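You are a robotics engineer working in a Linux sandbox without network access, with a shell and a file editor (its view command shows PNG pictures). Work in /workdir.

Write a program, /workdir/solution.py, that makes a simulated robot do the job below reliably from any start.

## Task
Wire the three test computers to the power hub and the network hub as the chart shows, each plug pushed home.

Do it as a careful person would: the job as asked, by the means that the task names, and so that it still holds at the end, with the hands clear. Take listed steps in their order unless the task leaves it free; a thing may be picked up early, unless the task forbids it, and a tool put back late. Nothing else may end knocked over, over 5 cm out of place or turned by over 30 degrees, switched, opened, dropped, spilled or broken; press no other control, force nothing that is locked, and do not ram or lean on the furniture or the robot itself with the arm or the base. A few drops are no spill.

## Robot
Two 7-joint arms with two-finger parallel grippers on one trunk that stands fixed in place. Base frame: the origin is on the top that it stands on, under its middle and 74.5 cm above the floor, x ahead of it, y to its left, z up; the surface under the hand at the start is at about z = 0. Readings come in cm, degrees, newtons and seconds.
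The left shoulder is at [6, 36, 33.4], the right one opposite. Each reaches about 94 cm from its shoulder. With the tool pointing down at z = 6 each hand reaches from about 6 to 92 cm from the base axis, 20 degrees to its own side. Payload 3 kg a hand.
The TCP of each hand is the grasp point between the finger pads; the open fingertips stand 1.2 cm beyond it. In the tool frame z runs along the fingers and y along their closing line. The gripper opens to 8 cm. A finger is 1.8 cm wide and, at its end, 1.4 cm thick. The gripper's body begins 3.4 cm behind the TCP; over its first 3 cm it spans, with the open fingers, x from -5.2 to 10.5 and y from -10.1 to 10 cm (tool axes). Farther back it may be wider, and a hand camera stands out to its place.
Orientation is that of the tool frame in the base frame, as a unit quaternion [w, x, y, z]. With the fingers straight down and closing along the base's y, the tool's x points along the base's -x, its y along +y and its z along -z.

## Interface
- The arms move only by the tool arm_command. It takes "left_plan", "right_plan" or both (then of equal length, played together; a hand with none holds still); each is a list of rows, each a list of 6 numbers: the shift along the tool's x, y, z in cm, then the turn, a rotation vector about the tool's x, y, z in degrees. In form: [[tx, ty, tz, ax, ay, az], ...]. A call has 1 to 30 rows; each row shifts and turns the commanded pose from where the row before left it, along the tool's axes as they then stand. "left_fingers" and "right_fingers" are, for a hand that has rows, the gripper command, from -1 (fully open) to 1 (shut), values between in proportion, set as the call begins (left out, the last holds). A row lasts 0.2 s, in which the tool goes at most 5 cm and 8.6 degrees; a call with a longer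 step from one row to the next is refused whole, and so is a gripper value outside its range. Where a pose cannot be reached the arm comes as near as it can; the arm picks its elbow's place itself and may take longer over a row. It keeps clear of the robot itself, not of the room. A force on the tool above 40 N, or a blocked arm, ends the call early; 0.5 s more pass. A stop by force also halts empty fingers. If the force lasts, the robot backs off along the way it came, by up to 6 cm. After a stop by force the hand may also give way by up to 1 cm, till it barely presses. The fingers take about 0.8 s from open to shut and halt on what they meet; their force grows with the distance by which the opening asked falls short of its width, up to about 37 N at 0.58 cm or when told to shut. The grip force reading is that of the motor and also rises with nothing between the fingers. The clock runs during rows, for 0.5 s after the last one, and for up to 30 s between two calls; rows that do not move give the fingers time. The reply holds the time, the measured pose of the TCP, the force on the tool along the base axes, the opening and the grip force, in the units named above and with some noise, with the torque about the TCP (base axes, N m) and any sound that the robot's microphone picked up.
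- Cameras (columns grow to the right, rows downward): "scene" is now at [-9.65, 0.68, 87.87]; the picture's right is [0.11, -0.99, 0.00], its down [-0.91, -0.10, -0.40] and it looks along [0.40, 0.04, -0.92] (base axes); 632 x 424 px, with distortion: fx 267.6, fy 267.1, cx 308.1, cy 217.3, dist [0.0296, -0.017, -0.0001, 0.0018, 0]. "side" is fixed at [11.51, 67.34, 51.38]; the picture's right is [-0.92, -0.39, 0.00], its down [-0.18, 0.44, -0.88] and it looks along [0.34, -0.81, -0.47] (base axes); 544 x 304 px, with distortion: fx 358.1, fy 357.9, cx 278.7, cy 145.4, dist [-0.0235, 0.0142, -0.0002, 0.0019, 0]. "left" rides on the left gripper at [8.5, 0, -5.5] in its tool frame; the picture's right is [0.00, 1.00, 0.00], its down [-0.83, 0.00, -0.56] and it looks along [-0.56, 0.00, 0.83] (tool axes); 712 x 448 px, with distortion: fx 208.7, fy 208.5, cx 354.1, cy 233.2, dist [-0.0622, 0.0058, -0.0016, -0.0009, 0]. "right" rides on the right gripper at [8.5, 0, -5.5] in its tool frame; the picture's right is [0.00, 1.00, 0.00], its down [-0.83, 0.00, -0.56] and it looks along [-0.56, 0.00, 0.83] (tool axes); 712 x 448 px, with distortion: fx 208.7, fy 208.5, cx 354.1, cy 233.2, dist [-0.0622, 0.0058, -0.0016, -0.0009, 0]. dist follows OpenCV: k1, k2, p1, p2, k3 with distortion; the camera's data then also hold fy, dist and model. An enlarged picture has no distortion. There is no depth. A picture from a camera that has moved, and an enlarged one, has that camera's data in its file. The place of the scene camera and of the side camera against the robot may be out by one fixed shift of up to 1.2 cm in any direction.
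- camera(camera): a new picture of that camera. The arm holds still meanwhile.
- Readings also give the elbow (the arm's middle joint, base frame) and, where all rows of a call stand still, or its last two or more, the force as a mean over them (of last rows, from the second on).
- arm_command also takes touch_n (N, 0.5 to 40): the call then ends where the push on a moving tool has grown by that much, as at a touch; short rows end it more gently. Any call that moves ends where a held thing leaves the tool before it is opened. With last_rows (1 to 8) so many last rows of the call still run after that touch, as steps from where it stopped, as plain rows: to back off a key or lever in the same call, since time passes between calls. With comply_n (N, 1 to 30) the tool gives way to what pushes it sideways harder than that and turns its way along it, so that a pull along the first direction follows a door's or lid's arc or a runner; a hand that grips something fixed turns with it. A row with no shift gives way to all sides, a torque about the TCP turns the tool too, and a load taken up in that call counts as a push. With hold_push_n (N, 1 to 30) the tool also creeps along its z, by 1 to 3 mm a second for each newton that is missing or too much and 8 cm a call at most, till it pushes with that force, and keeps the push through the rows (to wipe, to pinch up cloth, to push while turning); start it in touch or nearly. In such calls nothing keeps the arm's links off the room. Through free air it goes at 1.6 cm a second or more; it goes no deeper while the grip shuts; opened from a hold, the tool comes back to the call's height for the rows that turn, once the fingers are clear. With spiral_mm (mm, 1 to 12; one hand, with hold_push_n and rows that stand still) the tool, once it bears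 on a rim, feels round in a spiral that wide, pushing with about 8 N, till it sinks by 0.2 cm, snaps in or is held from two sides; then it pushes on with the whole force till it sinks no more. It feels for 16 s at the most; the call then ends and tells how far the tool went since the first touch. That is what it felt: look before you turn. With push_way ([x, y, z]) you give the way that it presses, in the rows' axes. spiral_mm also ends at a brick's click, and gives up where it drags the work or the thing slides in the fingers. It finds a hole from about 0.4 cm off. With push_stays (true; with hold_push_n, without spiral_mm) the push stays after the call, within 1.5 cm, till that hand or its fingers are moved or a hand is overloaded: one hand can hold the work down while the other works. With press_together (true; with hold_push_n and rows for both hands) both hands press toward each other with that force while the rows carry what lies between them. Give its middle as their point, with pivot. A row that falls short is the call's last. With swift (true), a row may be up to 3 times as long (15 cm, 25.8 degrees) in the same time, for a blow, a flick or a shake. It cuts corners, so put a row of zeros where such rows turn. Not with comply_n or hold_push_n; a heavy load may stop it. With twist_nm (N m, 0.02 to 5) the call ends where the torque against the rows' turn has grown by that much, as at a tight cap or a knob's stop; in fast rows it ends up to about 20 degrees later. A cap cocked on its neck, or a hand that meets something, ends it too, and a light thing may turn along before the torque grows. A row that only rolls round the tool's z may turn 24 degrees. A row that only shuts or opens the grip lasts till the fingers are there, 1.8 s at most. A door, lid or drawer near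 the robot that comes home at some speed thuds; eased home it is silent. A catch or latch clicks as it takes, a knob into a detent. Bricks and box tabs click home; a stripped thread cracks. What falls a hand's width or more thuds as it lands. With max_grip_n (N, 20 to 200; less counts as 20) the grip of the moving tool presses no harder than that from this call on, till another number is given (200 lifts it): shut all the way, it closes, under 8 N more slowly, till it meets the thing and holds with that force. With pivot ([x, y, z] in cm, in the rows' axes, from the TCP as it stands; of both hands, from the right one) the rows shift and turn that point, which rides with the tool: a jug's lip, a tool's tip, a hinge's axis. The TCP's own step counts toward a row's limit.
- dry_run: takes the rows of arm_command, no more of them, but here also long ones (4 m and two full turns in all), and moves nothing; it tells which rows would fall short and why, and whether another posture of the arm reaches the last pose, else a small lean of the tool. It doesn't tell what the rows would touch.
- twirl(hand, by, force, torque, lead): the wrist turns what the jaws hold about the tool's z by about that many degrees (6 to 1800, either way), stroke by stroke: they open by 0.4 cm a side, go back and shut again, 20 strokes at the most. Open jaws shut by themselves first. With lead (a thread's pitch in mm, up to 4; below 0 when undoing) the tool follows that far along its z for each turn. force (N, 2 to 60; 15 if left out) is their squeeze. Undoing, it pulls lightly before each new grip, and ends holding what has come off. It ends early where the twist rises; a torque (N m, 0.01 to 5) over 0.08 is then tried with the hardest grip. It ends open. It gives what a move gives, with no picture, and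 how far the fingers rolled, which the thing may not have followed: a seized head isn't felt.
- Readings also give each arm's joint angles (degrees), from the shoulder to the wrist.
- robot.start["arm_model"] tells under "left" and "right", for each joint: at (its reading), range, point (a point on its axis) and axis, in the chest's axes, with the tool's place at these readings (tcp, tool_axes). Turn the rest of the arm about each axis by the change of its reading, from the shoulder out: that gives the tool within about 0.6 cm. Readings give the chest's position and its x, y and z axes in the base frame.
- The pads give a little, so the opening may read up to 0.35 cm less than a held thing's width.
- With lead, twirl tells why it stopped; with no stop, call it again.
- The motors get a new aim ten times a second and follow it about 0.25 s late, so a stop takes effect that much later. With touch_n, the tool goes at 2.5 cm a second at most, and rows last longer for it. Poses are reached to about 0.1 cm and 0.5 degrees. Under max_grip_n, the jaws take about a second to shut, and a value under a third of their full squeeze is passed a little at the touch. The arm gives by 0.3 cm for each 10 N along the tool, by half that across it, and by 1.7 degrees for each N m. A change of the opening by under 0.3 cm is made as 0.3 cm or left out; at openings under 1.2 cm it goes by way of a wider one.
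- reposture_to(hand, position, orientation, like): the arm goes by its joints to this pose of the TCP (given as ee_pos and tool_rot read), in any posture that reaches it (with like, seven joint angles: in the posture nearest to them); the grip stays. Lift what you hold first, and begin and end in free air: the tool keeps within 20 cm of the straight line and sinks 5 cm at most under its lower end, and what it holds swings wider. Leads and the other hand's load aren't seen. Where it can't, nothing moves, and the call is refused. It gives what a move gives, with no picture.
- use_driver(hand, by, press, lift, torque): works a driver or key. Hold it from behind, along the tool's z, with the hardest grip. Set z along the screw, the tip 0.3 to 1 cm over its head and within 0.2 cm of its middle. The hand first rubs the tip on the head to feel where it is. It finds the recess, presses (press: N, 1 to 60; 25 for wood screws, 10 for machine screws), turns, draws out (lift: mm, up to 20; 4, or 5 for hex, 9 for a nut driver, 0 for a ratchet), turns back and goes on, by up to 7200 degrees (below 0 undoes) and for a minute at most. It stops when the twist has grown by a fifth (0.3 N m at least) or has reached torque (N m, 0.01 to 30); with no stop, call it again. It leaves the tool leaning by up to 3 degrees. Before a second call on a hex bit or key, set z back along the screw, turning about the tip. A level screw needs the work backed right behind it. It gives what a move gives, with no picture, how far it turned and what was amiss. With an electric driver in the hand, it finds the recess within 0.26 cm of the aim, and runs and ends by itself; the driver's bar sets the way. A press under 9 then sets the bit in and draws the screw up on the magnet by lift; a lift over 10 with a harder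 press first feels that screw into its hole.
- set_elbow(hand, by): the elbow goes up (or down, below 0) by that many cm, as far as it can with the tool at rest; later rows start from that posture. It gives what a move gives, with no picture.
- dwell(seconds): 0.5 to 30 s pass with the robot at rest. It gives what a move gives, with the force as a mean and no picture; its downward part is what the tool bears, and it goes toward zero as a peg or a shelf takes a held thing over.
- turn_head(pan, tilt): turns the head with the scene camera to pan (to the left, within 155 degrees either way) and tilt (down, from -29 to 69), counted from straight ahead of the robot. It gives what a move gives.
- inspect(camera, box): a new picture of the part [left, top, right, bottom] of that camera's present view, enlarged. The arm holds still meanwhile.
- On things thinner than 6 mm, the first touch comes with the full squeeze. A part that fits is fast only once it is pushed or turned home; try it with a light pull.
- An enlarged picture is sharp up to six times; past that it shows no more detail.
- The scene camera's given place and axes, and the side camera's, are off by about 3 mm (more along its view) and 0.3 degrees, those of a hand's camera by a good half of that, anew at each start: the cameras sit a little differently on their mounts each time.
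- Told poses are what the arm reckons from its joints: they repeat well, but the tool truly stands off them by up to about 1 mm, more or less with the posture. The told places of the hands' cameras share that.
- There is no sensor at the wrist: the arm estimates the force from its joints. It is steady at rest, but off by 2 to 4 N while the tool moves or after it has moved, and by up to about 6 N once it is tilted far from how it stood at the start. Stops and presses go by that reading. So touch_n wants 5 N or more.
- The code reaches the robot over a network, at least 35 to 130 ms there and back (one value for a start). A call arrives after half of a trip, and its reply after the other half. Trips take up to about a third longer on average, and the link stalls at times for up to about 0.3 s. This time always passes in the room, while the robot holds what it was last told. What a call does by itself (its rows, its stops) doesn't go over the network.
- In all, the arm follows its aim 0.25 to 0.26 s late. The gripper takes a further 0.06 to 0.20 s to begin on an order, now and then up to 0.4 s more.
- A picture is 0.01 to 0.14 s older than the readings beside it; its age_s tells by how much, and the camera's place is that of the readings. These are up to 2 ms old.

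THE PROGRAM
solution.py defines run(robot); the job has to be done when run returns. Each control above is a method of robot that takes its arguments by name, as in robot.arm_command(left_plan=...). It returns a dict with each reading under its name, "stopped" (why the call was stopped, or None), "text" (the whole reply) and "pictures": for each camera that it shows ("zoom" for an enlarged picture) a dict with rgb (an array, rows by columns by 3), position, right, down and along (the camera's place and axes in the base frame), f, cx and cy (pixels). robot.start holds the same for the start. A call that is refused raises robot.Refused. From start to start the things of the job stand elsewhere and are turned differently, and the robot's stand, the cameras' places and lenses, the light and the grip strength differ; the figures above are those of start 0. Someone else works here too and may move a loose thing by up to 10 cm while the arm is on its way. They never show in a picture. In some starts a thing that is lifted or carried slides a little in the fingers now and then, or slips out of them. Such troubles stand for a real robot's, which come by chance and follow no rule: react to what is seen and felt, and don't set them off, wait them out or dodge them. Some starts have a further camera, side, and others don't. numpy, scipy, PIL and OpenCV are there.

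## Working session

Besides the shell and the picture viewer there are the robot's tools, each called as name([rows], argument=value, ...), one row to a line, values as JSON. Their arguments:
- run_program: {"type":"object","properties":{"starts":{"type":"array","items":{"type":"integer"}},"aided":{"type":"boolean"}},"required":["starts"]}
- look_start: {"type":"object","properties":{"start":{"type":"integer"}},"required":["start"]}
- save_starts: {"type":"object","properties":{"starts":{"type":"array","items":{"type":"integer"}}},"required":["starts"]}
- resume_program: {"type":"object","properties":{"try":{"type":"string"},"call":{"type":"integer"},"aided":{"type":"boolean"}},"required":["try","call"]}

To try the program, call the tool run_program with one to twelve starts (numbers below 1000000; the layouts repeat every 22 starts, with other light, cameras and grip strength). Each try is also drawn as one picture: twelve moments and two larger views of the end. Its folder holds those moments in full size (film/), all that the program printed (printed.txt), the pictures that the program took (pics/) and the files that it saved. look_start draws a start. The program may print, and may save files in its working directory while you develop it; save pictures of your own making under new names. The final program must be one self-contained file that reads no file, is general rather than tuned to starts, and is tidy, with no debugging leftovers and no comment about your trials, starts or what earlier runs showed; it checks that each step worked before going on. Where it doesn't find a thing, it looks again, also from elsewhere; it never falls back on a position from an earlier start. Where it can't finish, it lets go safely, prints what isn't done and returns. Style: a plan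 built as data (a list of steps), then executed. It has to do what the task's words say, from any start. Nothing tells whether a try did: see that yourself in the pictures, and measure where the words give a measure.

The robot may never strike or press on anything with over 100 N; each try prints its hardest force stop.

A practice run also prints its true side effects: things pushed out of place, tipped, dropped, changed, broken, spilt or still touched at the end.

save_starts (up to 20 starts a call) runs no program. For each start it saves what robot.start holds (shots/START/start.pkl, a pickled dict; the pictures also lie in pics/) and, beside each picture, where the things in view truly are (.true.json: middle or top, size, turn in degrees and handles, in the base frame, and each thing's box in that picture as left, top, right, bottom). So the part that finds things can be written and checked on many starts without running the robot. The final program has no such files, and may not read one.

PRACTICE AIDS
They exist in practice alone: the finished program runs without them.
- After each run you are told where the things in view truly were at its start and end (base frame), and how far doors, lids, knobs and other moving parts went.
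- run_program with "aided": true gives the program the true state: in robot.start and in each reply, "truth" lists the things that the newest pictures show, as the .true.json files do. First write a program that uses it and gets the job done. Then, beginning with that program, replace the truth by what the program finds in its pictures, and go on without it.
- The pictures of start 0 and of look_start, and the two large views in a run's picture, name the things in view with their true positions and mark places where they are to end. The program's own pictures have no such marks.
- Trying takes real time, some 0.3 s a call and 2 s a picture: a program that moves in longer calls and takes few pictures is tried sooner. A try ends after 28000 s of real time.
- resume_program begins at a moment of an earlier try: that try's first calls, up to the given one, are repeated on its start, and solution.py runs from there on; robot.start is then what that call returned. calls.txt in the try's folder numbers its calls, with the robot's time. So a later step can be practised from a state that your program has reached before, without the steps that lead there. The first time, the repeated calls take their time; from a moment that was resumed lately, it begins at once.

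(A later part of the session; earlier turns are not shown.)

```bash
cd /workdir; cat dev/parts/10_geom.py dev/parts/70_hand.py dev/parts/55_grip.py dev/harness.py
```

```text
"""Wires the three test computers to the power hub and the network hub as the chart shows.

Lengths are in cm, angles in degrees and forces in N, in the base frame unless said otherwise.
"""
import functools
import itertools
from collections import namedtuple

import cv2
import numpy as np
from scipy import ndimage
from scipy.spatial.transform import Rotation

UP = np.array([0.0, 0.0, 1.0])
TOOL_DOWN = np.diag([-1.0, 1.0, -1.0])
CAMERA_PLACE = np.array([8.5, 0.0, -5.5])
CAMERA_AXES = np.array([[0.0, 1.0, 0.0], [-0.8266, 0.0, -0.5628], [-0.5628, 0.0, 0.8266]])


# ------------------------------------------------------------------ geometry

def turn(yaw=0.0, pitch=0.0, roll=0.0):
    """Axes (forward, left, up) of a thing headed at yaw, nose up by pitch, its left side raised by roll."""
    (cy, cp, cr), (sy, sp, sr) = np.cos(np.radians([yaw, pitch, roll])), np.sin(np.radians([yaw, pitch, roll]))
    return (np.array([[cy, -sy, 0], [sy, cy, 0], [0, 0, 1]]) @ np.array([[1, 0, 0], [0, cr, -sr], [0, sr, cr]])
            @ np.array([[cp, 0, -sp], [0, 1, 0], [sp, 0, cp]]))


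class Pose(namedtuple("Pose", "place yaw pitch roll", defaults=[0.0])):
    """A tool that points down with its camera behind; pitch swings the fingers forward, roll to the left."""

    @property
    def axes(self):
        return turn(*self[1:]) @ TOOL_DOWN

    def moved(self, offset):
        return self._replace(place=self.place + offset)

    def at(self, z):
        return self._replace(place=at_height(self.place, z))

    def toward(self, other, share):
        return Pose(*(a + (b - a) * share for a, b in zip(self, other)))


def heading(yaw):
    return np.array([np.cos(np.radians(yaw)), np.sin(np.radians(yaw)), 0.0])


def yaw_of(vector):
    return float(np.degrees(np.arctan2(vector[1], vector[0])))


def wrap(angle):
    return (angle + 180.0) % 360.0 - 180.0


def unit(vectors):
    return vectors / (np.linalg.norm(vectors, axis=-1, keepdims=True) + 1e-12)


def at_height(point, z):
    return np.array([point[0], point[1], z])


def smoothstep(value, low, high):
    return np.clip((value - low) / (high - low), 0.0, 1.0)


# ------------------------------------------------------------------ pictures

def sample(image, uv):
    """Values of an image at an array of pixel positions."""
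    flat = np.asarray(uv, np.float32).reshape(-1, 2)
    padded = np.zeros((-(-len(flat) // 1024) * 1024, 2), np.float32)
    padded[:len(flat)] = flat
    values = cv2.remap(image, padded.reshape(-1, 1024, 2), None, cv2.INTER_LINEAR,
                       borderMode=cv2.BORDER_REPLICATE)
    values = values.reshape(len(padded), *image.shape[2:])[:len(flat)]
    return values.reshape(*np.shape(uv)[:-1], *image.shape[2:])


class View:
    """A picture with the place and the lens of its camera; of a hand camera, also with the tool's pose."""

    def __init__(self, picture, shift=(0.0, 0.0, 0.0)):
        self.rgb = np.asarray(picture["rgb"], np.float32)
        self.axes = np.array([picture["right"], picture["down"], picture["along"]], float)
        self.tool = self.axes.T @ CAMERA_AXES
        self.tcp = np.asarray(picture["position"], float) - self.tool @ CAMERA_PLACE
        self.eye = np.asarray(picture["position"], float) + self.tool @ shift
        self.focal = np.array([picture["f"], picture.get("fy", picture["f"])], float)
        self.centre = np.array([picture["cx"], picture["cy"]], float)
        self.dist = np.asarray(picture.get("dist", np.zeros(5)), float)
        self.size = np.array(self.rgb.shape[1::-1])

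    def project(self, points):
        local = (np.asarray(points, float) - self.eye) @ self.axes.T
        xy = local[..., :2] / np.maximum(local[..., 2:], 1e-3)
        if self.dist.any():
            k1, k2, p1, p2, k3 = self.dist
            x, y = xy[..., 0], xy[..., 1]
            r2 = np.minimum(x * x + y * y, 9.0)
            radial = 1 + r2 * (k1 + r2 * (k2 + r2 * k3))
            xy = np.stack([x * radial + 2 * p1 * x * y + p2 * (r2 + 2 * x * x),
                           y * radial + p1 * (r2 + 2 * y * y) + 2 * p2 * x * y], -1)
        return xy * self.focal + self.centre

    def rays(self, uv):
        """Directions of the pixels of an enlarged picture, which has no distortion."""
        xy = (np.asarray(uv, float) - self.centre) / self.focal
        return unit(xy @ self.axes[:2] + self.axes[2])

    def holds(self, uv, margin=0):
        return ((uv >= margin) & (uv <= self.size - 1 - margin)).all(-1)

    def pixels_per_cm(self, point):
        return self.focal[0] / ((np.asarray(point) - self.eye) @ self.axes[2])

    def grey(self, blur=0.8):
        return cv2.GaussianBlur(self.rgb.mean(-1), (0, 0), blur)


def find_steps(image, uv, normals, reach):
    """Where along each normal the image rises most steeply: (offset in pixels, steepness)."""
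    steps = np.arange(-np.ceil(reach) - 1, np.ceil(reach) + 1.25, 0.5)
    tangents = normals[:, ::-1] * [1, -1]
    lines = uv[:, None] + steps[:, None] * normals[:, None]
    profile = sum(sample(image, lines + k * tangents[:, None]) for k in (-1.5, 0.0, 1.5)) / 3
    slope = profile[:, 2:] - profile[:, :-2]
    nearness = 1 - 0.4 * (steps[2:-2] / (reach + 1)) ** 2
    best = 1 + np.argmax(slope[:, 1:-1] * nearness, 1)
    before, peak, after = (slope[np.arange(len(uv)), best + k] for k in (-1, 0, 1))
    fine = np.clip(0.5 * (before - after) / np.minimum(before - 2 * peak + after, -1e-6), -1, 1)
    return steps[1:-1][best] + 0.5 * fine, peak


Edges = namedtuple("Edges", "view image points normals")


def fit_edges(outline, place, start, spread, reaches, least):
    """Moves a model until its edges lie on those of the pictures.

    outline(params) lists Edges: points in the model's own frame, and picture normals along which
    the image rises there. place(params, points) puts such points into the base frame. spread is
    how far each parameter may be from start, reaches are the search widths (cm) round by round,
    and least is the faintest step that counts. Returns the parameters and the share of the edge
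    points that were found where the model has them.
    """
    params, share = np.array(start, float), 0.0
    for reach in reaches:
        found, total = [], 0
        for view, image, points, normals in outline(params):
            placed = place(params, points)
            uv = view.project(placed)
            inside = view.holds(uv, 3)
            if not inside.any():
                continue
            scale = view.pixels_per_cm(placed.mean(0))
            offset, steep = find_steps(image, uv[inside], normals[inside], max(reach * scale, 2.0))
            keep = steep > least
            normals = normals[inside][keep]
            found.append((view, points[inside][keep], normals, uv[inside][keep] + offset[keep, None] * normals, scale))
            total += inside.sum()
        if sum(len(item[1]) for item in found) < 8:
            return params, 0.0

        def misses(values):
            return np.concatenate([((view.project(place(values, points)) - goal) * normals).sum(1) / scale
                                   for view, points, normals, goal, scale in found])

        tolerance = max(reach / 4, 0.012)
        for _ in range(5):
            miss = misses(params)
            nudges = np.diag(np.asarray(spread) * 1e-3)
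            slope = np.stack([(misses(params + nudge) - miss) / 1e-3 for nudge in nudges], 1)
            weight = 1 / (1 + (miss / tolerance) ** 2) ** 2 / (3 * tolerance) ** 2
            step = np.linalg.solve(slope.T @ (slope * weight[:, None]) + np.eye(len(params)),
                                   -slope.T @ (weight * miss) - (params - start) / spread)
            params = params + step * spread
        share = float((np.abs(misses(params)) < 0.03).sum() / total)
    return params, share


def segment(a, b, count):
    """Points spread along a line, with its direction at each."""
    a, b = np.asarray(a, float), np.asarray(b, float)
    return a + np.linspace(0, 1, count)[:, None] * (b - a), np.tile(unit(b - a), (count, 1))


def picture_normals(view, points, tangents, toward):
    """Picture normals of edges in space, each pointing to the side where `toward` leads."""
    uv = view.project(points)
    normals = unit(view.project(points + 0.01 * tangents) - uv)[:, ::-1] * [1, -1]
    return normals * np.sign(((view.project(points + 0.01 * toward) - uv) * normals).sum(1))[:, None]



# ------------------------------------------------------------------ the hands

STILL = [0.0] * 6


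class Hand:
    """One hand: keeps the pose it was last told, moves it along straight lines and takes its pictures.

    rig is where the rig stands by this hand's own reckoning, shift how far its camera sits from its told place.
    """

    def __init__(self, robot, name, sounds):
        self.robot, self.name, self.arm = robot, name, Arm(robot.start, name)
        self.lens = robot.start["pictures"][name]
        self.rig, self.shift, self.sounds = None, np.zeros(3), sounds
        self.aim = Pose(None, 0.0, 0.0)
        self.read(robot.start)
        self.take_measured()

    def read(self, reply):
        w, x, y, z = reply[f"{self.name}_tool_rot"]
        self.tcp = np.array(reply[f"{self.name}_ee_pos"], float)
        self.axes = Rotation.from_quat([x, y, z, w]).as_matrix()
        self.opening = float(reply[f"{self.name}_grip_width"])
        self.joints = np.array(reply[f"{self.name}_joint angles"], float)
        self.stopped = reply.get("stopped")
        self.listen(reply)

    def listen(self, reply):
        self.sounds += [sound for sound in str(reply.get("heard")).split(", ") if sound in ("snap", "pop")]

    def take_measured(self):
        """Takes the measured pose for the one last told."""
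        yaw, roll, pitch = Rotation.from_matrix(self.axes @ TOOL_DOWN).as_euler("ZXY", degrees=True)
        self.aim, self.aim_axes = Pose(self.tcp, self.aim.yaw + wrap(yaw - self.aim.yaw), -pitch, roll), self.axes

    def command(self, rows, opening=None, **options):
        if opening is not None:
            options[f"{self.name}_fingers"] = float(np.clip(1 - opening / 4, -1, 1))
        self.read(self.robot.arm_command(**{f"{self.name}_plan": rows}, **options))

    def rows_to(self, points):
        rows, place, axes = [], self.aim.place, self.aim_axes
        for point in points:
            spin = Rotation.from_matrix(axes.T @ point.axes).as_rotvec(degrees=True)
            spin *= min(1.0, 8.4 / (np.linalg.norm(spin) + 1e-9))
            rows.append([float(v) for v in (*(axes.T @ (point.place - place)), *spin)])
            place, axes = point.place, axes @ Rotation.from_rotvec(spin, degrees=True).as_matrix()
        return rows, axes

    def move(self, *poses, stride=4.0, rest=0, opening=None, loaded=False, **options):
        """Goes through poses in straight lines and tells whether it got to the last.

        A loaded hand gives way, so its measured pose says nothing about the one it was told.
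        """
        points = steps_between([self.aim, *poses], stride, 6.5)
        for first in range(0, len(points), 27):
            part, start = points[first:first + 27], self.aim
            rows, axes = self.rows_to(part)
            self.command(rows + [STILL] * (rest if part[-1] is points[-1] else 0), opening, **options)
            self.aim, self.aim_axes = part[-1], axes
            if self.stopped:
                self.take_measured()
                if "on the row's line" in self.stopped and np.allclose(start[1:], part[-1][1:]) and len(poses) == 1:
                    way = unit(part[-1].place - start.place)
                    self.aim, self.aim_axes = start.moved(((self.tcp - start.place) @ way) * way), axes
                return False
        off = np.linalg.norm(self.tcp - self.aim.place)
        skew = np.degrees(Rotation.from_matrix(self.axes.T @ self.aim_axes).magnitude())
        if not loaded and (off > (0.09 if rest else 0.4) or skew > (0.7 if rest else 2.0)):
            self.take_measured()
        return loaded or (off < 0.8 and skew < 4.0)

    def shift_by(self, offset, **options):
        return self.move(self.aim.moved(offset), **options)

    def rise_to(self, z, **options):
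        return self.aim.place[2] >= z or self.move(self.aim.at(z), **options)

    def swing_to(self, pose):
        """Goes by the joints to a pose in free air, with the elbow over the line from the shoulder to the hand."""
        x, y, z, w = map(float, Rotation.from_matrix(pose.axes).as_quat())
        try:
            self.read(self.robot.reposture_to(hand=self.name, position=pose.place.tolist(), orientation=[w, x, y, z],
                                              like=list(map(float, self.arm.upright(pose, self.joints)))))
        except self.robot.Refused:
            return self.move(pose)
        self.aim = pose
        self.take_measured()
        return not self.stopped

    def park(self):
        """Goes up out of the other arm's way."""
        self.swing_to(Pose(self.arm.shoulder + [40.0, 0.0, 40.0], 0.0, 30.0))

    @property
    def gripped(self):
        """The width of what the shut fingers hold, which is a little more than their opening since the pads give."""
        return self.opening + 0.07

    def set_fingers(self, opening):
        self.command([STILL] * 4, opening)

    def look(self, point, zoom):
        """A picture of the hand's camera, enlarged round a point."""
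        right, down, along = CAMERA_AXES @ self.axes.T
        whole = View({**self.lens, "position": self.tcp + self.axes @ CAMERA_PLACE,
                      "right": right, "down": down, "along": along}, self.shift)
        half = whole.size / zoom / 2
        middle = np.clip(whole.project(point), half, whole.size - half)
        box = [int(round(v)) for v in (*(middle - half), *(middle + half))]
        reply = self.robot.inspect(camera=self.name, box=box)
        self.listen(reply)
        return View(reply["pictures"]["zoom"], self.shift)


def camera_pose(eye, yaw, pitch):
    """The hand's pose that puts its camera at a place."""
    pose = Pose(eye, yaw, pitch)
    return pose.moved(-pose.axes @ CAMERA_PLACE)


# ------------------------------------------------------------------ how a plug sits in the fingers

Section = namedtuple("Section", "x half_width half_height corner")
SECTIONS = {"patch": (Section(2.54, 0.58, 0.41, 0.03), Section(1.38, 0.72, 0.58, 0.28), Section(-1.02, 0.69, 0.63, 0.29)),
            "flat": (Section(2.18, 0.6, 0.22, 0.03), Section(1.36, 0.8, 0.45, 0.24), Section(-1.12, 0.77, 0.44, 0.37)),
            "round": (Section(2.22, 0.26, 0.26, 0.26), Section(1.31, 0.57, 0.54, 0.26), Section(-1.0, 0.52, 0.57, 0.26))}
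SIGHT = 37.0


def section_edge(section, angles):
    """Points on the edge of a cross-section of a plug, at angles from its top, and the edge's direction there."""
    half = np.array([section.half_width, section.half_height])
    ways = half * np.stack([np.sin(np.radians(angles)), np.cos(np.radians(angles))], 1)
    points = 1.5 * ways
    for _ in range(8):
        out = points - np.clip(points, section.corner - half, half - section.corner)
        points = points - unit(ways) * (np.linalg.norm(out, axis=1, keepdims=True) - section.corner)
    return np.insert(points, 0, section.x, 1), np.cross(np.insert(unit(out), 0, 0.0, 1), [1.0, 0.0, 0.0])


def held_outline(kind):
    """The edges of a held plug that the hand's camera sees: 6 points on its tip, 10 on its brow and 12 on its heel."""
    angles = np.linspace(-36, 36, 6), np.linspace(-46, 46, 10), np.outer([1, -1], np.linspace(80, 145, 6)).ravel()
    return [np.concatenate(part) for part in zip(*map(section_edge, SECTIONS[kind], angles))]


def edge_match(view, uv, ways, blur):
    """How clearly a picture of the hand has edges that run through pixels in given directions, from 0 to 1."""
    sigma = blur * view.pixels_per_cm(view.tcp)
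    down, right = np.gradient(cv2.GaussianBlur(np.sqrt(view.rgb), (0, 0), sigma) * sigma, axis=(0, 1))
    slopes = np.dstack([(a * b).mean(-1) for a, b in ((right, right), (right, down), (down, down))])
    (x, y), (xx, xy, yy) = np.moveaxis(ways, -1, 0), np.moveaxis(sample(slopes.astype(np.float32), uv), -1, 0)
    across = np.sqrt(np.abs(y * y * xx - 2 * x * y * xy + x * x * yy))
    along = np.sqrt(np.abs(x * x * xx + 2 * x * y * xy + y * y * yy))
    step = np.maximum(across - along, 0) * view.holds(uv)
    return step / (step + 0.15)


def outline_match(views, kind, middles, axes, blur):
    """How well each point of a plug's outline shows in all of some like pictures, for many poses of the plug."""
    points, tangents = held_outline(kind)
    uv, on = (views[0].project(middles[:, None] + p @ np.swapaxes(axes, -1, -2)) for p in (points, points + 0.01 * tangents))
    match = np.min([edge_match(view, uv, unit(on - uv), blur) for view in views], 0)
    match[uv[:, 2, 1] < uv[:, 10, 1] + 3, :6] = 0.35
    return match


def grips_near(grip, far, across, pitches):
    """Grips that differ from one along the camera's line of sight, across it, and in pitch."""
    far, across, pitch = block(far, across, pitches).T
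    middle = (grip[0] + 1j * grip[1]) * np.exp(1j * np.radians(pitch))
    middle += (far + 1j * across) * np.exp(1j * np.radians(grip[2] + pitch - SIGHT))
    return np.stack([middle.real, middle.imag, grip[2] + pitch], 1)


def measure_grip(views, kind, planned):
    """How a plug sits in the fingers, from pictures with different backgrounds, or None; the planned grip if that is near."""
    grip, hand, pitches = planned, views[0].tool @ TOOL_DOWN, np.arange(max(planned[2] - 24, -42), 49, 1.2) - planned[2]
    for blur, *ranges in ((0.03, np.arange(-1.2, 1.21, 0.3), np.arange(-1.3, 1.7, 0.04), pitches),
                          (0.02, np.arange(-0.8, 0.81, 0.1), np.arange(-0.2, 0.21, 0.02), np.arange(-8, 8.1, 0.66)),
                          (0.015, np.arange(-0.2, 0.21, 0.05), np.arange(-0.04, 0.041, 0.01), np.arange(-2, 2.1, 0.33))):
        grips = grips_near(grip, *ranges)
        axes = hand @ Rotation.from_euler("y", grips[:, 2:], degrees=True).as_matrix()
        middles = views[0].tcp + axes[..., 0] * grips[:, :1] + axes[..., 2] * grips[:, 1:2]
        match = outline_match(views, kind, middles, axes, blur).mean(1)
        best = np.argmax(match - 0.02 * np.log1p(((grips - planned) / [0.15, 0.15, 3.0]) ** 2).sum(1))
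        grip = grips[best]
    if match[best] < 0.45:
        return None
    return planned if (np.abs(grip - planned) < [0.3, 0.16, 2.8]).all() else grip


def sits_home(view, rig, socket):
    """Whether a picture from behind shows the body of a plug right against a socket."""
    outs, sides, _ = block(np.arange(-0.1, 1.6, 0.03), np.linspace(-0.06, 0.06, 5), [0.0]).T
    middles = on_rig(rig, np.stack([-BODY / 2 - outs, socket.y + sides, 0 * outs], 1))
    match = outline_match([view], socket.kind, middles, turn(rig[3]), 0.02)[:, 6:].mean(1)
    return match.max() > 0.42 and outs[np.argmax(match)] < 0.25


# ---- development harness
import pickle,time as _time
_LOG=open('log.txt','w');_N=[0];_S={'t':0,'truth':None,'n':0,'h':'right','q':{}}
def _f(x):
    if isinstance(x,Plug): return '<%s %s %s y%.0f s%.2f w%.2f%s>'%(x.colour,x.kind,np.round(x.xy,1),x.yaw,x.score,x.width,' @'+x.socket.name if x.socket else '')
    if isinstance(x,Grasp): p=grasp_pose(x);return 'G(%s y%.0f p%.0f r%.0f o%.1f b%.1f%s%s c%.1f)'%(np.round(p.place,1),*p[1:],x.opening,x.hold.behind,' back' if x.backward else '',' direct' if x.direct else '',x.cost)+(' in'+str(np.round((x.entry.place-p.place)[:2],1)) if x.entry else '')+(' leave' if x.leave else '')
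    if isinstance(x,Pose): return 'P(%s y%.0f p%.0f r%.0f)'%(np.round(x.place,1),*x[1:])
    if isinstance(x,Socket): return x.name
    if isinstance(x,Hand): return x.name
    if isinstance(x,End): return 'E(%s %s t%.1f %s)'%(_f(x.plug),x.socket.name,x.trouble,_f(x.hooked))
    if isinstance(x,Wire): return x.sockets[0].name+'-'+x.sockets[1].name
    if isinstance(x,Bench): return 'B%02d'%x.n
    if isinstance(x,(tuple,list)): return '('+' '.join(map(_f,x))+')'
    if isinstance(x,np.ndarray): return np.array2string(np.round(x,2),suppress_small=True)
    if isinstance(x,float): return '%.2f'%x
    return str(x)
def log(*a): print(*map(_f,a),file=_LOG,flush=True)
class Spy:
    def __init__(s,r): s.r=r;s.start=r.start;s.Refused=r.Refused;s.n=0
    def __getattr__(s,n):
        def f(**k):
            o=getattr(s.r,n)(**k);s.n+=1;_S['n']=s.n
            h=_S['h']='left' if 'left_plan' in k or 'left' in (k.get('hand'),k.get('camera')) else 'right'
            if 'truth' in o: _S['truth']=o['truth']
            if h+'_wrist_force' not in o: return o
            _S['force']=o[h+'_wrist_force'];_S['torque']=o[h+'_ft_torque'];_S['t']=o['t'];p=np.array(o[h+'_ee_pos'])
            st=o.get('stopped')
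            if st and not (o.get('heard')=='snap' and 'as was asked' in st): log('      stop#%d'%s.n,st.split('): ')[-1][:60].replace('the force on the tool changed by as much as was asked; the c','touch'),p)
            if 'spiral_mm' in k: log('      spiral#%d'%s.n,p)
            if o.get('heard'): log('      heard#%d'%s.n,o['heard'],p)
            if o['right_elbow'][1]<-44: log('      elbow',o['right_elbow'])
            return o
        return f
def _wrap(owner,name,args=lambda a:(),after=lambda a,r:(r,)):
    fn=getattr(owner,name) if owner else globals()[name]
    def g(*a,**k):
        r=fn(*a,**k);log('  #%d'%_S['n'],name,*args(a),'->',*after(a,r));return r
    setattr(owner,name,g) if owner else globals().__setitem__(name,g)
_bi=Bench.__init__
def _keep(views): return [{**v.__dict__,'rgb':cv2.imencode('.png',v.rgb.astype(np.uint8))[1]} for v in views]
def _init(s,views,rig,middle,half,step=0.1):
    _bi(s,views,rig,middle,half,step);_N[0]+=1;s.n=_N[0]
    pickle.dump((_keep(views),rig,middle,half,step,_S['truth']),open('b%02d.pkl'%s.n,'wb'))
Bench.__init__=_init
_wrap(Job,'calibrate',lambda a:a[1:],lambda a,r:(r,a[1].rig,a[1].shift))
_wrap(Job,'plan_wiring')
_ce=Job.choose_end
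def _ce2(s,*a):
    r=_ce(s,*a);log('  #%d'%_S['n'],*(('chosen',r[1],r[2],r[0].socket,s.hand) if r else ('choose_end -> None',)))
    if r and _S['truth']:
        T=[t for t in _S['truth'] if 'plug' in t['name'] and np.linalg.norm(np.array(t['centre'][:2])-r[1].xy)<1.2]
        if T: log('      truth',{k:v for k,v in T[0].items() if k not in('name','box','corners')})
    return r
Job.choose_end=_ce2
_mv=Hand.move
def _mv2(s,*poses,**k):
    q=s.arm.follow(s.joints,[s.aim,*poses])[-1];r=_mv(s,*poses,**k)
    e=np.linalg.norm(s.arm.frames(q)[2][3]-s.arm.frames(s.joints)[2][3])
    if not s.stopped and (e>3 or not r): log('      jump#%d'%_S['n'],r,e,np.round(q),np.round(s.joints),poses[-1])
    return r
Hand.move=_mv2
_sh=sits_home
def sits_home(view,rig,socket):
    r=_sh(view,rig,socket);_N[0]+=1;log('      seat',_N[0],socket,r)
    pickle.dump((_keep([view]),rig,socket.name),open('s%02d.pkl'%_N[0],'wb'));return r
_mg=measure_grip
def measure_grip(views,kind,planned):
    r=_mg(views,kind,planned);_N[0]+=1
    pickle.dump((_keep(views),kind,planned,r),open('g%02d.pkl'%_N[0],'wb'))
    log('      grip' if r is planned else '      regrip',_N[0],planned,None if r is None else r-planned);return r
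_pu=Job.pick_up
def _pu2(s,*a):
    k=len(s.seated);_S['idle']=_S.get('idle',0)+1 if k<=_S.get('best',-1) else 0;_S['best']=max(k,_S.get('best',-1))
    if _S['idle']>5 or _S['t']>800: log('ABORT');raise SystemExit
    return _pu(s,*a)
Job.pick_up=_pu2
_wrap(Job,'tip_over',lambda a:a[1:])
_wrap(Job,'press_home',lambda a:a[1:])
_wrap(Job,'check_seats',lambda a:a[1:],lambda a,r:(len(a[0].seated),))
_wrap(Job,'loose_leads',lambda a:a[1:])
_wrap(Job,'look_closely')
_wrap(Job,'loose_ends')
_wrap(None,'choose_grasp',lambda a:(a[0],'L' if a[1].arm.side>0 else 'R'))
_wrap(None,'still_there',lambda a:a[:1])
_sf=Hand.set_fingers
def _sf2(s,o):
    _sf(s,o)
    if o==0: _S['w']=_S.get('w',[])+[s.gripped]
Hand.set_fingers=_sf2
_wrap(Job,'pick_up',after=lambda a,r:(r,_S.pop('w',[]),a[0].hand.tcp[2]-grasp_pose(a[2]).place[2]))
_sq=Job.square_up
def _sq2(s,*a):
    r=_sq(s,*a)
    if 'w' in _S: log('      squared',_S.pop('w'),r.roll)
    return r
Job.square_up=_sq2
_wrap(None,'choose_draw',lambda a:(a[0],'L' if a[1].arm.side>0 else 'R',a[2],a[3]))
_wrap(None,'choose_swing',lambda a:(a[0],'L' if a[1].arm.side>0 else 'R',a[2]),lambda a,r:(r,r and r.leave))
_wrap(Job,'put_down',lambda a:a[1:],lambda a,r:())
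_wrap(Job,'push_in',lambda a:a[1:2])
_wrap(Job,'connect',lambda a:a[1:2],lambda a,r:(r,'t=%.0f cpu=%.0f'%(_S['t'],_time.process_time()),'\n'))
_run=run
def run(robot):
    try: _run(Spy(robot))
    except SystemExit: print('aborted')
```

```bash
cd /workdir; cat dev/parts/40_leads.py dev/parts/45_arm.py; cat dev/f.py tmp/t2.py dev/s.py
```

```text
# ------------------------------------------------------------------ the leads on the bench

Shape = namedtuple("Shape", "width height tip widest")
SHAPES = {"flat": Shape(1.55, 0.9, 0.9, 1.64), "round": Shape(1.08, 1.08, 0.92, 1.38), "patch": Shape(1.4, 1.2, 1.3, 1.48)}
BODY, RELIEF, CABLE, CABLE_LENGTH = 2.6, 1.0, 0.39, 32.0
TAIL = BODY / 2 + RELIEF


def grown(image, pixels):
    size = 2 * int(round(pixels)) + 1
    return cv2.dilate(image, cv2.getStructuringElement(cv2.MORPH_ELLIPSE, (size, size)))


def lead_maps(shade, fringe):
    """How much of each pixel is a lead of each colour, from its colour as a share of the bare bench's.

    A shadow keeps the bench's tint, while black plastic lacks its blue.
    """
    red, green, blue = np.moveaxis(shade, -1, 0)
    warmth = (red - blue) / np.clip(shade.mean(-1), 0.6, 1.0)
    warm = smoothstep(warmth, 0.55, 1.2) * smoothstep(blue, 1.2, 1.0)
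    golden = smoothstep((green - blue) / np.maximum(red - blue, 0.1), 0.3, 0.5)
    dark = smoothstep(3 * (red - blue) + 1 - blue, 0.45, 0.85) * smoothstep(blue, 0.95, 0.8)
    return {"red": warm * (1 - golden), "yellow": warm * golden, "blue": smoothstep(-warmth, 0.2, 0.5),
            "black": dark * (1 - grown(warm, fringe))}


class Bench:
    """The bench from above, from pictures taken at one place.

    maps tells where each colour of lead lies; likely is half filled in where a lead may be hidden.
    """

    HEIGHT = 0.5

    def __init__(self, views, rig, middle, half, step=0.1):
        self.eye, self.rig, self.step = views[0].eye, rig, step
        self.axes = turn(rig[3])
        self.corner = at_height(middle, self.HEIGHT) + self.axes @ [half[0], half[1], 0.0]
        shape = tuple(int(2 * side / step) for side in half)
        self.rgb, self.seen = np.zeros((*shape, 3), np.float32), np.zeros(shape, bool)
        local = in_rig(rig, self.places(*np.mgrid[:shape[0], :shape[1]]))
        open_bench = (local[..., 0] < -1.0) | (np.abs(local[..., 1]) > RIG_HALF + 4)
        for view in views:
            rgb, seen = flatten(view, self.corner, -self.axes[:, 0], -self.axes[:, 1], shape, step)
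            seen &= open_bench
            fresh = seen & ~self.seen
            self.rgb[fresh] = (rgb / self.bare_colour(rgb, seen))[fresh]
            self.seen |= seen
        self.rgb[~self.seen] = 1.0
        self.maps = lead_maps(cv2.GaussianBlur(self.rgb, (0, 0), 0.06 / step), 0.2 / step)
        self.likely = {colour: np.maximum(share, 0.5 * np.maximum(grown(self.others(colour), 0.2 / step), ~self.seen))
                       for colour, share in self.maps.items()}

    def plugs(self):
        return [plug for colour in self.maps for plug in find_plugs(self, colour, 10)]

    def others(self, colour):
        return np.clip(sum(share for name, share in self.maps.items() if name != colour), 0, 1)

    def bare_colour(self, rgb, seen):
        """The colour that the bare bench would have at each pixel."""
        tint = np.log(rgb[..., 2] + 4) - np.log(rgb[..., 0] + 4)
        bare = seen & (np.abs(tint - np.median(tint[seen])) < 0.12)
        colour = np.median(rgb[bare], 0)
        for width, darkest in ((5.0, 0.5), (2.0, 0.8)):
            weight = (bare & (rgb[..., 1] > darkest * colour[..., 1])).astype(np.float32)
            sums = np.dstack([rgb * weight[..., None] + 1e-3 * colour, weight + 1e-3]).astype(np.float32)
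            for _ in range(2):
                sums = cv2.blur(sums, (int(2.4 * width / self.step),) * 2)
            colour = sums[..., :3] / sums[..., 3:]
        return colour

    def places(self, rows, columns):
        return self.corner - self.step * (rows[..., None] * self.axes[:, 0] + columns[..., None] * self.axes[:, 1])

    def pixels(self, xy):
        return ((self.corner[:2] - xy) @ self.axes[:2, :2] / self.step)[..., ::-1]

    def at(self, image, xy):
        return sample(image, self.pixels(xy))

    def stroke(self, line, width):
        """A map that is 1 along a line and 0 elsewhere."""
        corners = np.round(self.pixels(line)).astype(np.int32)
        return cv2.polylines(np.zeros(self.seen.shape, np.float32), [corners], False, 1.0, round(width / self.step))

    def apparent(self, point):
        """Where on the map a point above the bench shows."""
        return (self.eye + (point - self.eye) * (self.eye[2] - self.HEIGHT) / (self.eye[2] - point[2]))[:2]


class Plug:
    """A plug as it lies: the middle of its body, its heading, and its cable from the relief on."""

    def __init__(self, colour, xy, yaw, score=1.0, width=0.0, socket=None):
        self.colour, self.xy, self.yaw, self.score, self.width, self.socket = colour, xy, yaw, score, width, socket
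        self.kind = socket.kind if socket else "patch" if colour != "black" else "flat" if width > 1.33 else "round"
        self.cable = np.zeros((0, 2))
        self.partner = None

    @property
    def tail(self):
        return self.xy - TAIL * heading(self.yaw)[:2]


def patch_of(xs, ys):
    return np.array([(x, y) for x in xs for y in ys], float)


def spun(points, yaws):
    """Points given along and across a heading, turned to each of several headings."""
    cos, sin = np.cos(np.radians(yaws))[..., None], np.sin(np.radians(yaws))[..., None]
    return np.stack([cos * points[:, 0] - sin * points[:, 1], sin * points[:, 0] + cos * points[:, 1]], -1)


def plug_match(bench, colour, xy, yaws):
    """How well a plug fits at each place and heading: a body and a cable, with bare bench round them."""
    own, likely = bench.maps[colour], bench.likely[colour]
    round_it = np.maximum(own, np.float32(0.4) * ~bench.seen)
    body = patch_of(np.linspace(-1.15, 1.15, 7), np.linspace(-0.4, 0.4, 3))
    zones = [(likely, body, 1.0), (own, body, 0.3),
             (likely, patch_of(np.linspace(-3.3, -1.5, 6), [0.0]), 0.45),
             (own, patch_of([-1.75, -2.1, -2.5], [-0.75, -0.55, 0.55, 0.75]), -0.45),
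             (own, patch_of(np.linspace(-1.0, 1.0, 4), [-1.25, -0.95, 0.95, 1.25]), -0.35),
             (round_it, patch_of([2.7, 3.1, 3.5], np.linspace(-0.6, 0.6, 5)), -0.6),
             (own, patch_of([1.6, 2.0], [-0.5, 0.5]), -0.1)]
    return sum(weight * bench.at(image, xy[:, None, None] + spun(zone, yaws)).mean(-1)
               for image, zone, weight in zones) - 0.75


def plug_width(bench, colour, xy, yaw):
    """The width of a plug's body, less what its sides add in a slanting view."""
    grid = patch_of(np.linspace(-0.9, 0.9, 7), np.arange(-1.3, 1.31, 0.05))
    filled = np.percentile(bench.at(bench.likely[colour], xy + spun(grid, np.array(yaw))).reshape(7, -1), 30, axis=0)
    runs, _ = ndimage.label(filled > 0.55)
    slant = abs((xy - bench.eye[:2]) @ heading(yaw + 90)[:2]) / bench.eye[2]
    return 0.05 * (runs == max(runs[len(runs) // 2], 1)).sum() - 0.75 * slant


def find_plugs(bench, colour, most):
    """Likely plugs of a colour, best first."""
    thick = cv2.blur(bench.maps[colour], (int(0.8 / bench.step),) * 2)
    stride = int(round(0.2 / bench.step))
    rows, columns = np.nonzero(thick[::stride, ::stride] > 0.68)
    if not len(rows):
        return []
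    keep = np.argsort(-thick[rows * stride, columns * stride], kind="stable")[:6000]
    xy, yaws = bench.places(rows[keep] * stride, columns[keep] * stride)[:, :2], np.arange(-180.0, 180.0, 7.5)
    match = plug_match(bench, colour, xy, yaws)
    plugs = []
    while len(plugs) < most and match.max() > 0.3:
        spot, way = np.unravel_index(np.argmax(match), match.shape)
        near, turns = xy[spot] + patch_of(*[np.linspace(-0.3, 0.3, 9)] * 2), yaws[way] + np.linspace(-9, 9, 9)
        fine = plug_match(bench, colour, near, turns)
        weight = np.exp((fine - fine.max()) / 0.015)
        place, yaw = weight.sum(1) @ near / weight.sum(), float(wrap(weight.sum(0) @ turns / weight.sum()))
        plugs.append(Plug(colour, place, yaw, float(fine.max()), plug_width(bench, colour, place, yaw)))
        along, across = ((xy - place) @ turn(yaw)[:2, :2]).T
        match[(np.abs(along) < 2.2) & (np.abs(across) < 0.8)] = -1
    return plugs


def follow_cable(bench, ridge, plug, length, goals=()):
    """Follows the cable from a plug, keeping many smooth courses alive.

    Returns the likeliest course, and for each of the goals that one arrives at, (cost, course).
    """
    stride, bends = 0.5, np.arange(-24.0, 24.1, 3.0)
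    starts = patch_of(np.linspace(-0.2, 0.2, 5), np.arange(-12.0, 12.1, 3.0))
    courses = (plug.tail + starts[:, :1] * heading(plug.yaw + 90)[:2])[:, None]
    way, bend, cost = plug.yaw + 180 + starts[:, 1], np.zeros(len(starts)), 0.002 * starts[:, 1] ** 2
    arrivals = {}
    for step in range(1, int(length / stride) + 1):
        ways = way[:, None] + bends
        ends = courses[:, -1:] + spun(np.array([[stride, 0.0]]), ways)[..., 0, :]
        costs = (cost[:, None] + 1 - bench.at(ridge, ends)
                 + 0.1 * (bends / 15) ** 2 + 0.06 * ((bends - bend[:, None]) / 6) ** 2).ravel()
        ways, ends = ways.ravel(), ends.reshape(-1, 2)
        order = np.argsort(costs)
        cells = (np.column_stack([ends / 0.12, wrap(ways) / 5]).round() @ [1e7, 1e3, 1.0])[order]
        order = order[np.sort(np.unique(cells, return_index=True)[1])]
        blocks = (ends[order] // 1.5) @ [1e3, 1.0]
        grouped = np.argsort(blocks, kind="stable")
        rank = np.arange(len(order)) - np.searchsorted(blocks[grouped], blocks[grouped])
        order = order[np.sort(grouped[rank < 50])][:600]
        courses = np.concatenate([courses[order // len(bends)], ends[order, None]], 1)
        way, bend, cost = ways[order], bends[order % len(bends)], costs[order]
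        for goal in goals if step * stride > CABLE_LENGTH - 7 else ():
            total = (cost / step * CABLE_LENGTH / stride + ((step * stride - CABLE_LENGTH) / 1.5) ** 2
                     + ((courses[:, -1] - goal.tail) ** 2).sum(1) / 0.5 ** 2 + (wrap(way - goal.yaw) / 20) ** 2)
            if total.min() < arrivals.get(goal, (np.inf,))[0]:
                arrivals[goal] = (float(total.min()), courses[np.argmin(total)])
    return courses[0], arrivals


def ridge_of(bench, colour):
    return np.clip(1.15 * cv2.GaussianBlur(bench.likely[colour], (0, 0), 0.12 / bench.step), 0, 1)


def seated_plug(bench, socket, colour):
    """The plug in a socket, as it shows on a map."""
    tail = bench.apparent(on_rig(bench.rig, [-BODY - RELIEF, socket.y, 0.0]))
    return Plug(colour, tail + TAIL * heading(bench.rig[3])[:2], bench.rig[3], socket=socket)


def pair_worth(a, b, cost):
    """How strongly two plugs belong to one lead: by their looks, the cable between them and its folded shape."""
    worth = sum(20 * (min(plug.score, 0.9) - 0.45) - 12 * max(0.8 - plug.width, 0) * (not plug.socket)
                for plug in (a, b)) - 0.5 * min(cost, 22)
    if a.colour == "black":
        worth -= 5 * (a.kind == b.kind)
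        if not (a.socket or b.socket):
            worth -= 0.4 * np.clip(np.linalg.norm(a.xy - b.xy) - 5.5, 0, 5)
    return worth


def find_leads(bench, colour, count, anchors, taken):
    """Up to count leads of a colour that have a loose end, each as a pair of plugs.

    anchors are the sockets that hold one end of such a lead, taken are all sockets that hold a plug.
    """
    seated = [seated_plug(bench, socket, colour) for socket in taken]
    plugs = [plug for plug in find_plugs(bench, colour, 2 * count + 4)
             if plug.score > 0.45 and all(np.linalg.norm(plug.xy - other.xy) > 1.5 for other in seated)]
    plugs += [plug for plug in seated if plug.socket in anchors]
    ridge, links = ridge_of(bench, colour), {}
    for plug in plugs:
        plug.cable, arrivals = follow_cable(bench, ridge, plug, CABLE_LENGTH + 3, [p for p in plugs if p is not plug])
        for other, (cost, course) in arrivals.items():
            if cost < links.get((plug, other), (np.inf,))[0]:
                links[plug, other], links[other, plug] = (cost, course), (cost, course[::-1])
    pairs = {(a, b): pair_worth(a, b, links.get((a, b), (np.inf,))[0])
             for a, b in itertools.combinations(plugs, 2) if not a.socket}
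    pairs = {pair: worth for pair, worth in pairs.items() if worth > 0}
    choices = [leads for size in range(count + 1) for leads in itertools.combinations(pairs, size)
               if len({plug for pair in leads for plug in pair}) == 2 * size
               and sum(not b.socket for _, b in leads) <= count - len(anchors)]
    leads = max(choices, key=lambda leads: sum(pairs[pair] for pair in leads))
    for a, b in leads:
        a.partner, b.partner = b, a
        if links.get((a, b), (np.inf,))[0] < 22:
            a.cable, b.cable = links[a, b][1], links[b, a][1]
    return list(leads)


def refine_plug(bench, plug):
    """A plug found again on a closer map, or None if it no longer lies there."""
    near, turns = plug.xy + patch_of(*[np.linspace(-0.9, 0.9, 19)] * 2), plug.yaw + np.linspace(-20, 20, 17)
    match = plug_match(bench, plug.colour, near, turns)
    if match.max() < 0.35:
        return None
    weight = np.exp((match - match.max()) / 0.02)
    xy, yaw = weight.sum(1) @ near / weight.sum(), float(wrap(weight.sum(0) @ turns / weight.sum()))
    close = Plug(plug.colour, xy, yaw, float(match.max()), plug_width(bench, plug.colour, xy, yaw))
    ridge = ridge_of(bench, plug.colour) * (0.6 + 0.4 * bench.stroke(plug.cable + xy - plug.xy, 1.8))
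    close.cable, close.partner = follow_cable(bench, ridge, close, 14.0)[0], plug.partner
    return close


def still_there(bench, plug, behind):
    """Whether a fresh map has the lead where the fingers are about to take it."""
    at = int(round(2 * (behind - TAIL)))
    body = plug.xy + np.outer(np.linspace(-3, 1, 9), heading(plug.yaw)[:2])
    line = plug.cable[max(at - 3, 0):at + 4] if at > 0 else body
    return bench.at(grown(bench.maps[plug.colour], 0.3 / bench.step), line).mean() > 0.6


# ------------------------------------------------------------------ the arms

WRIST, FLANGE = 8.8, 20.7


def steps_between(poses, stride, degrees):
    """The poses on straight lines through given ones, at most a stride and so many degrees apart."""
    points = []
    for last, pose in zip(poses, poses[1:]):
        turning = np.linalg.norm(np.subtract(pose[1:], last[1:]))
        count = int(np.ceil(max(np.linalg.norm(pose.place - last.place) / stride, turning / degrees, 1e-6)))
        points += [last.toward(pose, k / count) for k in range(1, count + 1)]
    return points


class Arm:
    """A model of an arm, which foretells how its joints go: each step is the least that moves the tool as told."""

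    MARGINS = np.array([6.0, 6.0, 6.0, 3.5, 8.0, 8.0, 8.0])

    def __init__(self, start, name):
        model, chest = start["arm_model"][name], np.array(start["chest axes"], float)
        self.side = 1.0 if name == "left" else -1.0
        self.points = start["chest position"] + np.array(model["point"]) @ chest
        self.hinges, self.tool = unit(np.array(model["axis"]) @ chest), (np.array(model["tool_axes"]) @ chest).T
        self.tcp, self.shoulder = start["chest position"] + np.array(model["tcp"]) @ chest, self.points[1]
        self.at, self.range = np.array(model["at"]), np.array(model["range"]).T

    def frames(self, joints):
        """The tool's place and axes, and a point on each joint's axis with its direction."""
        turns = Rotation.from_rotvec(self.hinges * (joints - self.at)[:, None], degrees=True).as_matrix()
        axes, origin, points, hinges = np.eye(3), np.zeros(3), [], []
        for point, hinge, spin in zip(self.points, self.hinges, turns):
            points.append(origin + axes @ point)
            hinges.append(axes @ hinge)
            axes = axes @ spin
            origin = points[-1] - axes @ point
        return origin + axes @ self.tcp, axes @ self.tool, np.array(points), np.array(hinges)

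    def follow(self, joints, poses):
        """The joint angles, step by step, along straight lines through poses."""
        course = [np.asarray(joints, float)]
        for pose in steps_between(poses, 2.0, 4.0) + [poses[-1]]:
            tcp, axes, points, hinges = self.frames(course[-1])
            effect = np.vstack([np.cross(hinges, tcp - points).T / 100, hinges.T])
            miss = np.append((pose.place - tcp) / 100, np.cross(axes.T, pose.axes.T).sum(0) / 2)
            course.append(course[-1] + np.degrees(effect.T @ np.linalg.solve(effect @ effect.T + 1e-5 * np.eye(6), miss)))
        return np.array(course)

    def within_range(self, course):
        """Whether a course keeps off the stops and the stretched elbow, and has no sudden swing."""
        low, high = np.minimum(self.range[0] + self.MARGINS, course[0]), np.maximum(self.range[1] - self.MARGINS, course[0])
        return bool(((course >= low) & (course <= high)).all() and course[:, 3].min() > 55
                    and np.abs(np.diff(course, axis=0)).max() < 25)

    def may_reach(self, pose):
        """A quick test that rules out what is plainly too near, too far or turned too far."""
        flange = pose.place - FLANGE * pose.axes[:, 2] - self.shoulder
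        span = np.linalg.norm(flange - WRIST * unit(at_height(flange, 0.0)))
        return 22.5 < span < 70 and -205 < self.side * (pose.yaw - yaw_of(flange)) < 115

    def upright(self, pose, joints):
        """Joint angles like the given ones, but with the elbow over the line from the shoulder to the hand."""
        bearing = yaw_of(pose.place - FLANGE * pose.axes[:, 2] - self.shoulder)
        return [-self.side * bearing, joints[1], 0.0, joints[3], 0.0, joints[5], self.side * (pose.yaw - bearing)]
import sys,re,time;sys.path.insert(0,'/workdir/dev')
from b import *
class FR:
    def __init__(s,i): s.start=pickle.load(open(f'/workdir/shots/{i%22}/start.pkl','rb'))
def job_for(run,rig,seated=()):
    j=Job(FR(int(run.split('start')[1])));j.seated={SOCKETS[n]:c for n,c in seated}
    S=SOCKETS;j.wires=[Wire(c,(S[a],S[b])) for c,a,b in (('black','POWER 1','red 5 V'),('black','POWER 2','yellow 5 V'),('black','POWER 3','blue 5 V'),('red','red NET','NETWORK 1'),('yellow','yellow NET','NETWORK 2'),('blue','blue NET','NETWORK 3'))]
    for h in j.hands:
        h.rig=rig;p=j.lookout(h);q=h.arm.follow(h.joints,[h.aim,p,p,p])[-1]
        q=np.array(h.arm.upright(p,q));q=h.arm.follow(q,[p]*8)[-1];h.joints=q;h.aim=p
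    j.hand=j.hands[1];return j
def G(x):
    if not x: return None
    p=grasp_pose(x);return 'G(%s y%.0f p%.0f r%.0f o%.1f b%.1f%s%s c%.1f)'%(np.round(p.place,1),*p[1:],x.opening,x.hold.behind,' back' if x.backward else '',' direct' if x.direct else '',x.cost)+(' in' if x.entry else '')+(' leave' if x.leave else '')
import sys;sys.path.insert(0,'/workdir/dev')
from f import *
def nm(w): return w.sockets[0].name.replace('POWER ','P')[:4]
for run in ('019_start50','016_start2','013_start0','013_start4'):
    try: b=bench(run,1)
    except Exception as e: print(run,e);continue
    j=job_for(run,b.rig);L=j.free_leads(b);t=time.time()
    o=order_wires(b.rig,j.wires,L,[]);print(run,[(nm(w),round(in_rig(b.rig,at_height(p,0))[1])) for w,p in o],round(time.time()-t,1))
    hung=[]
    for w,p in o:
        l=min(L,key=lambda l:np.linalg.norm(middle_of(l)-p));print('   ',nm(w),[(e.socket.name,round(e.trouble,1),list(map(nm,e.hooked))) for e in match_ends(b.rig,w,l,hung)]);hung.append(w)
    for l in L:
        if min(depth_of(b.rig,p.xy) for p in l)<7:
            for h in j.hands: print('  draw',l[0].colour,h.name,G(choose_draw(b,Room(h,{}),l[0],np.array([-4,0,0.]),[])))
se=[('POWER 2','black'),('yellow 5 V','black'),('NETWORK 1','red'),('red NET','red')]
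for run,n in (('019_start50',39),('018_start28',24)):
    b=bench(run,n);j=job_for(run,b.rig,se);w=j.wires[5];E=j.loose_ends(w,j.loose_leads(b,'blue'),None);print([(e.socket.name,e.trouble,list(map(nm,e.hooked))) for e in E])
    t=time.time();g=choose_swing(b,j.room,E[0].plug,[hanging_course(b.rig,x) for x in E[0].hooked],-1,[]);print(G(g),g.leave,time.time()-t)
import sys,re,glob
for pat in sys.argv[1:]:
  for d in sorted(glob.glob(f'/workdir/runs/{pat}*')):
    L=open(d+'/log.txt').read().split('\n');print('==',d.split('/')[-1],open(d+'/printed.txt').read().strip()[-200:].replace('\n',' '))
    n={'in':0,'sweep':0,'roll':0,'spiral':0};look='';t='';stops=[];sp=0
    for l in L:
        s=re.sub(r'\s+',' ',l.strip()).replace('[ ','[').replace(' ]',']')
        if 'chosen' in s: look=s.split('chosen ')[1];stops=[];sp=0
        if 'touch [' in s: stops.append(s.split('touch ')[1].split()[-1].rstrip(']'))
        if 'pick_up' in s: n['sweep']+=' in[' in look;n['roll']+=not re.search(' r-?0 ',look)
        if 'spiral#' in s: n['spiral']+=1;sp+=1;continue
        if 'push_in' in s and 'True' in s:
            n['in']+=1
            if sp: print(' ',s.split()[0],'spirals',sp,'|',look)
        if 'connect' in s: t=s.split('-> ')[1]
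        if re.search('pick_up -> False|put_down|push_in.*False|unroll',s): print(' ',s[:70],*stops[-1:],'|',look)
        elif re.search(r'pop|blocked|limit|connect.*False|press_home|elbow|jump|regrip|squared|seat.*False|tip_over|ABORT|None\)|thud|error|choose_end -> None|calibrate.*False|left the',s) and 'plan_wiring' not in s: print(' ',s[:170])
    print('  ',n,t)
```

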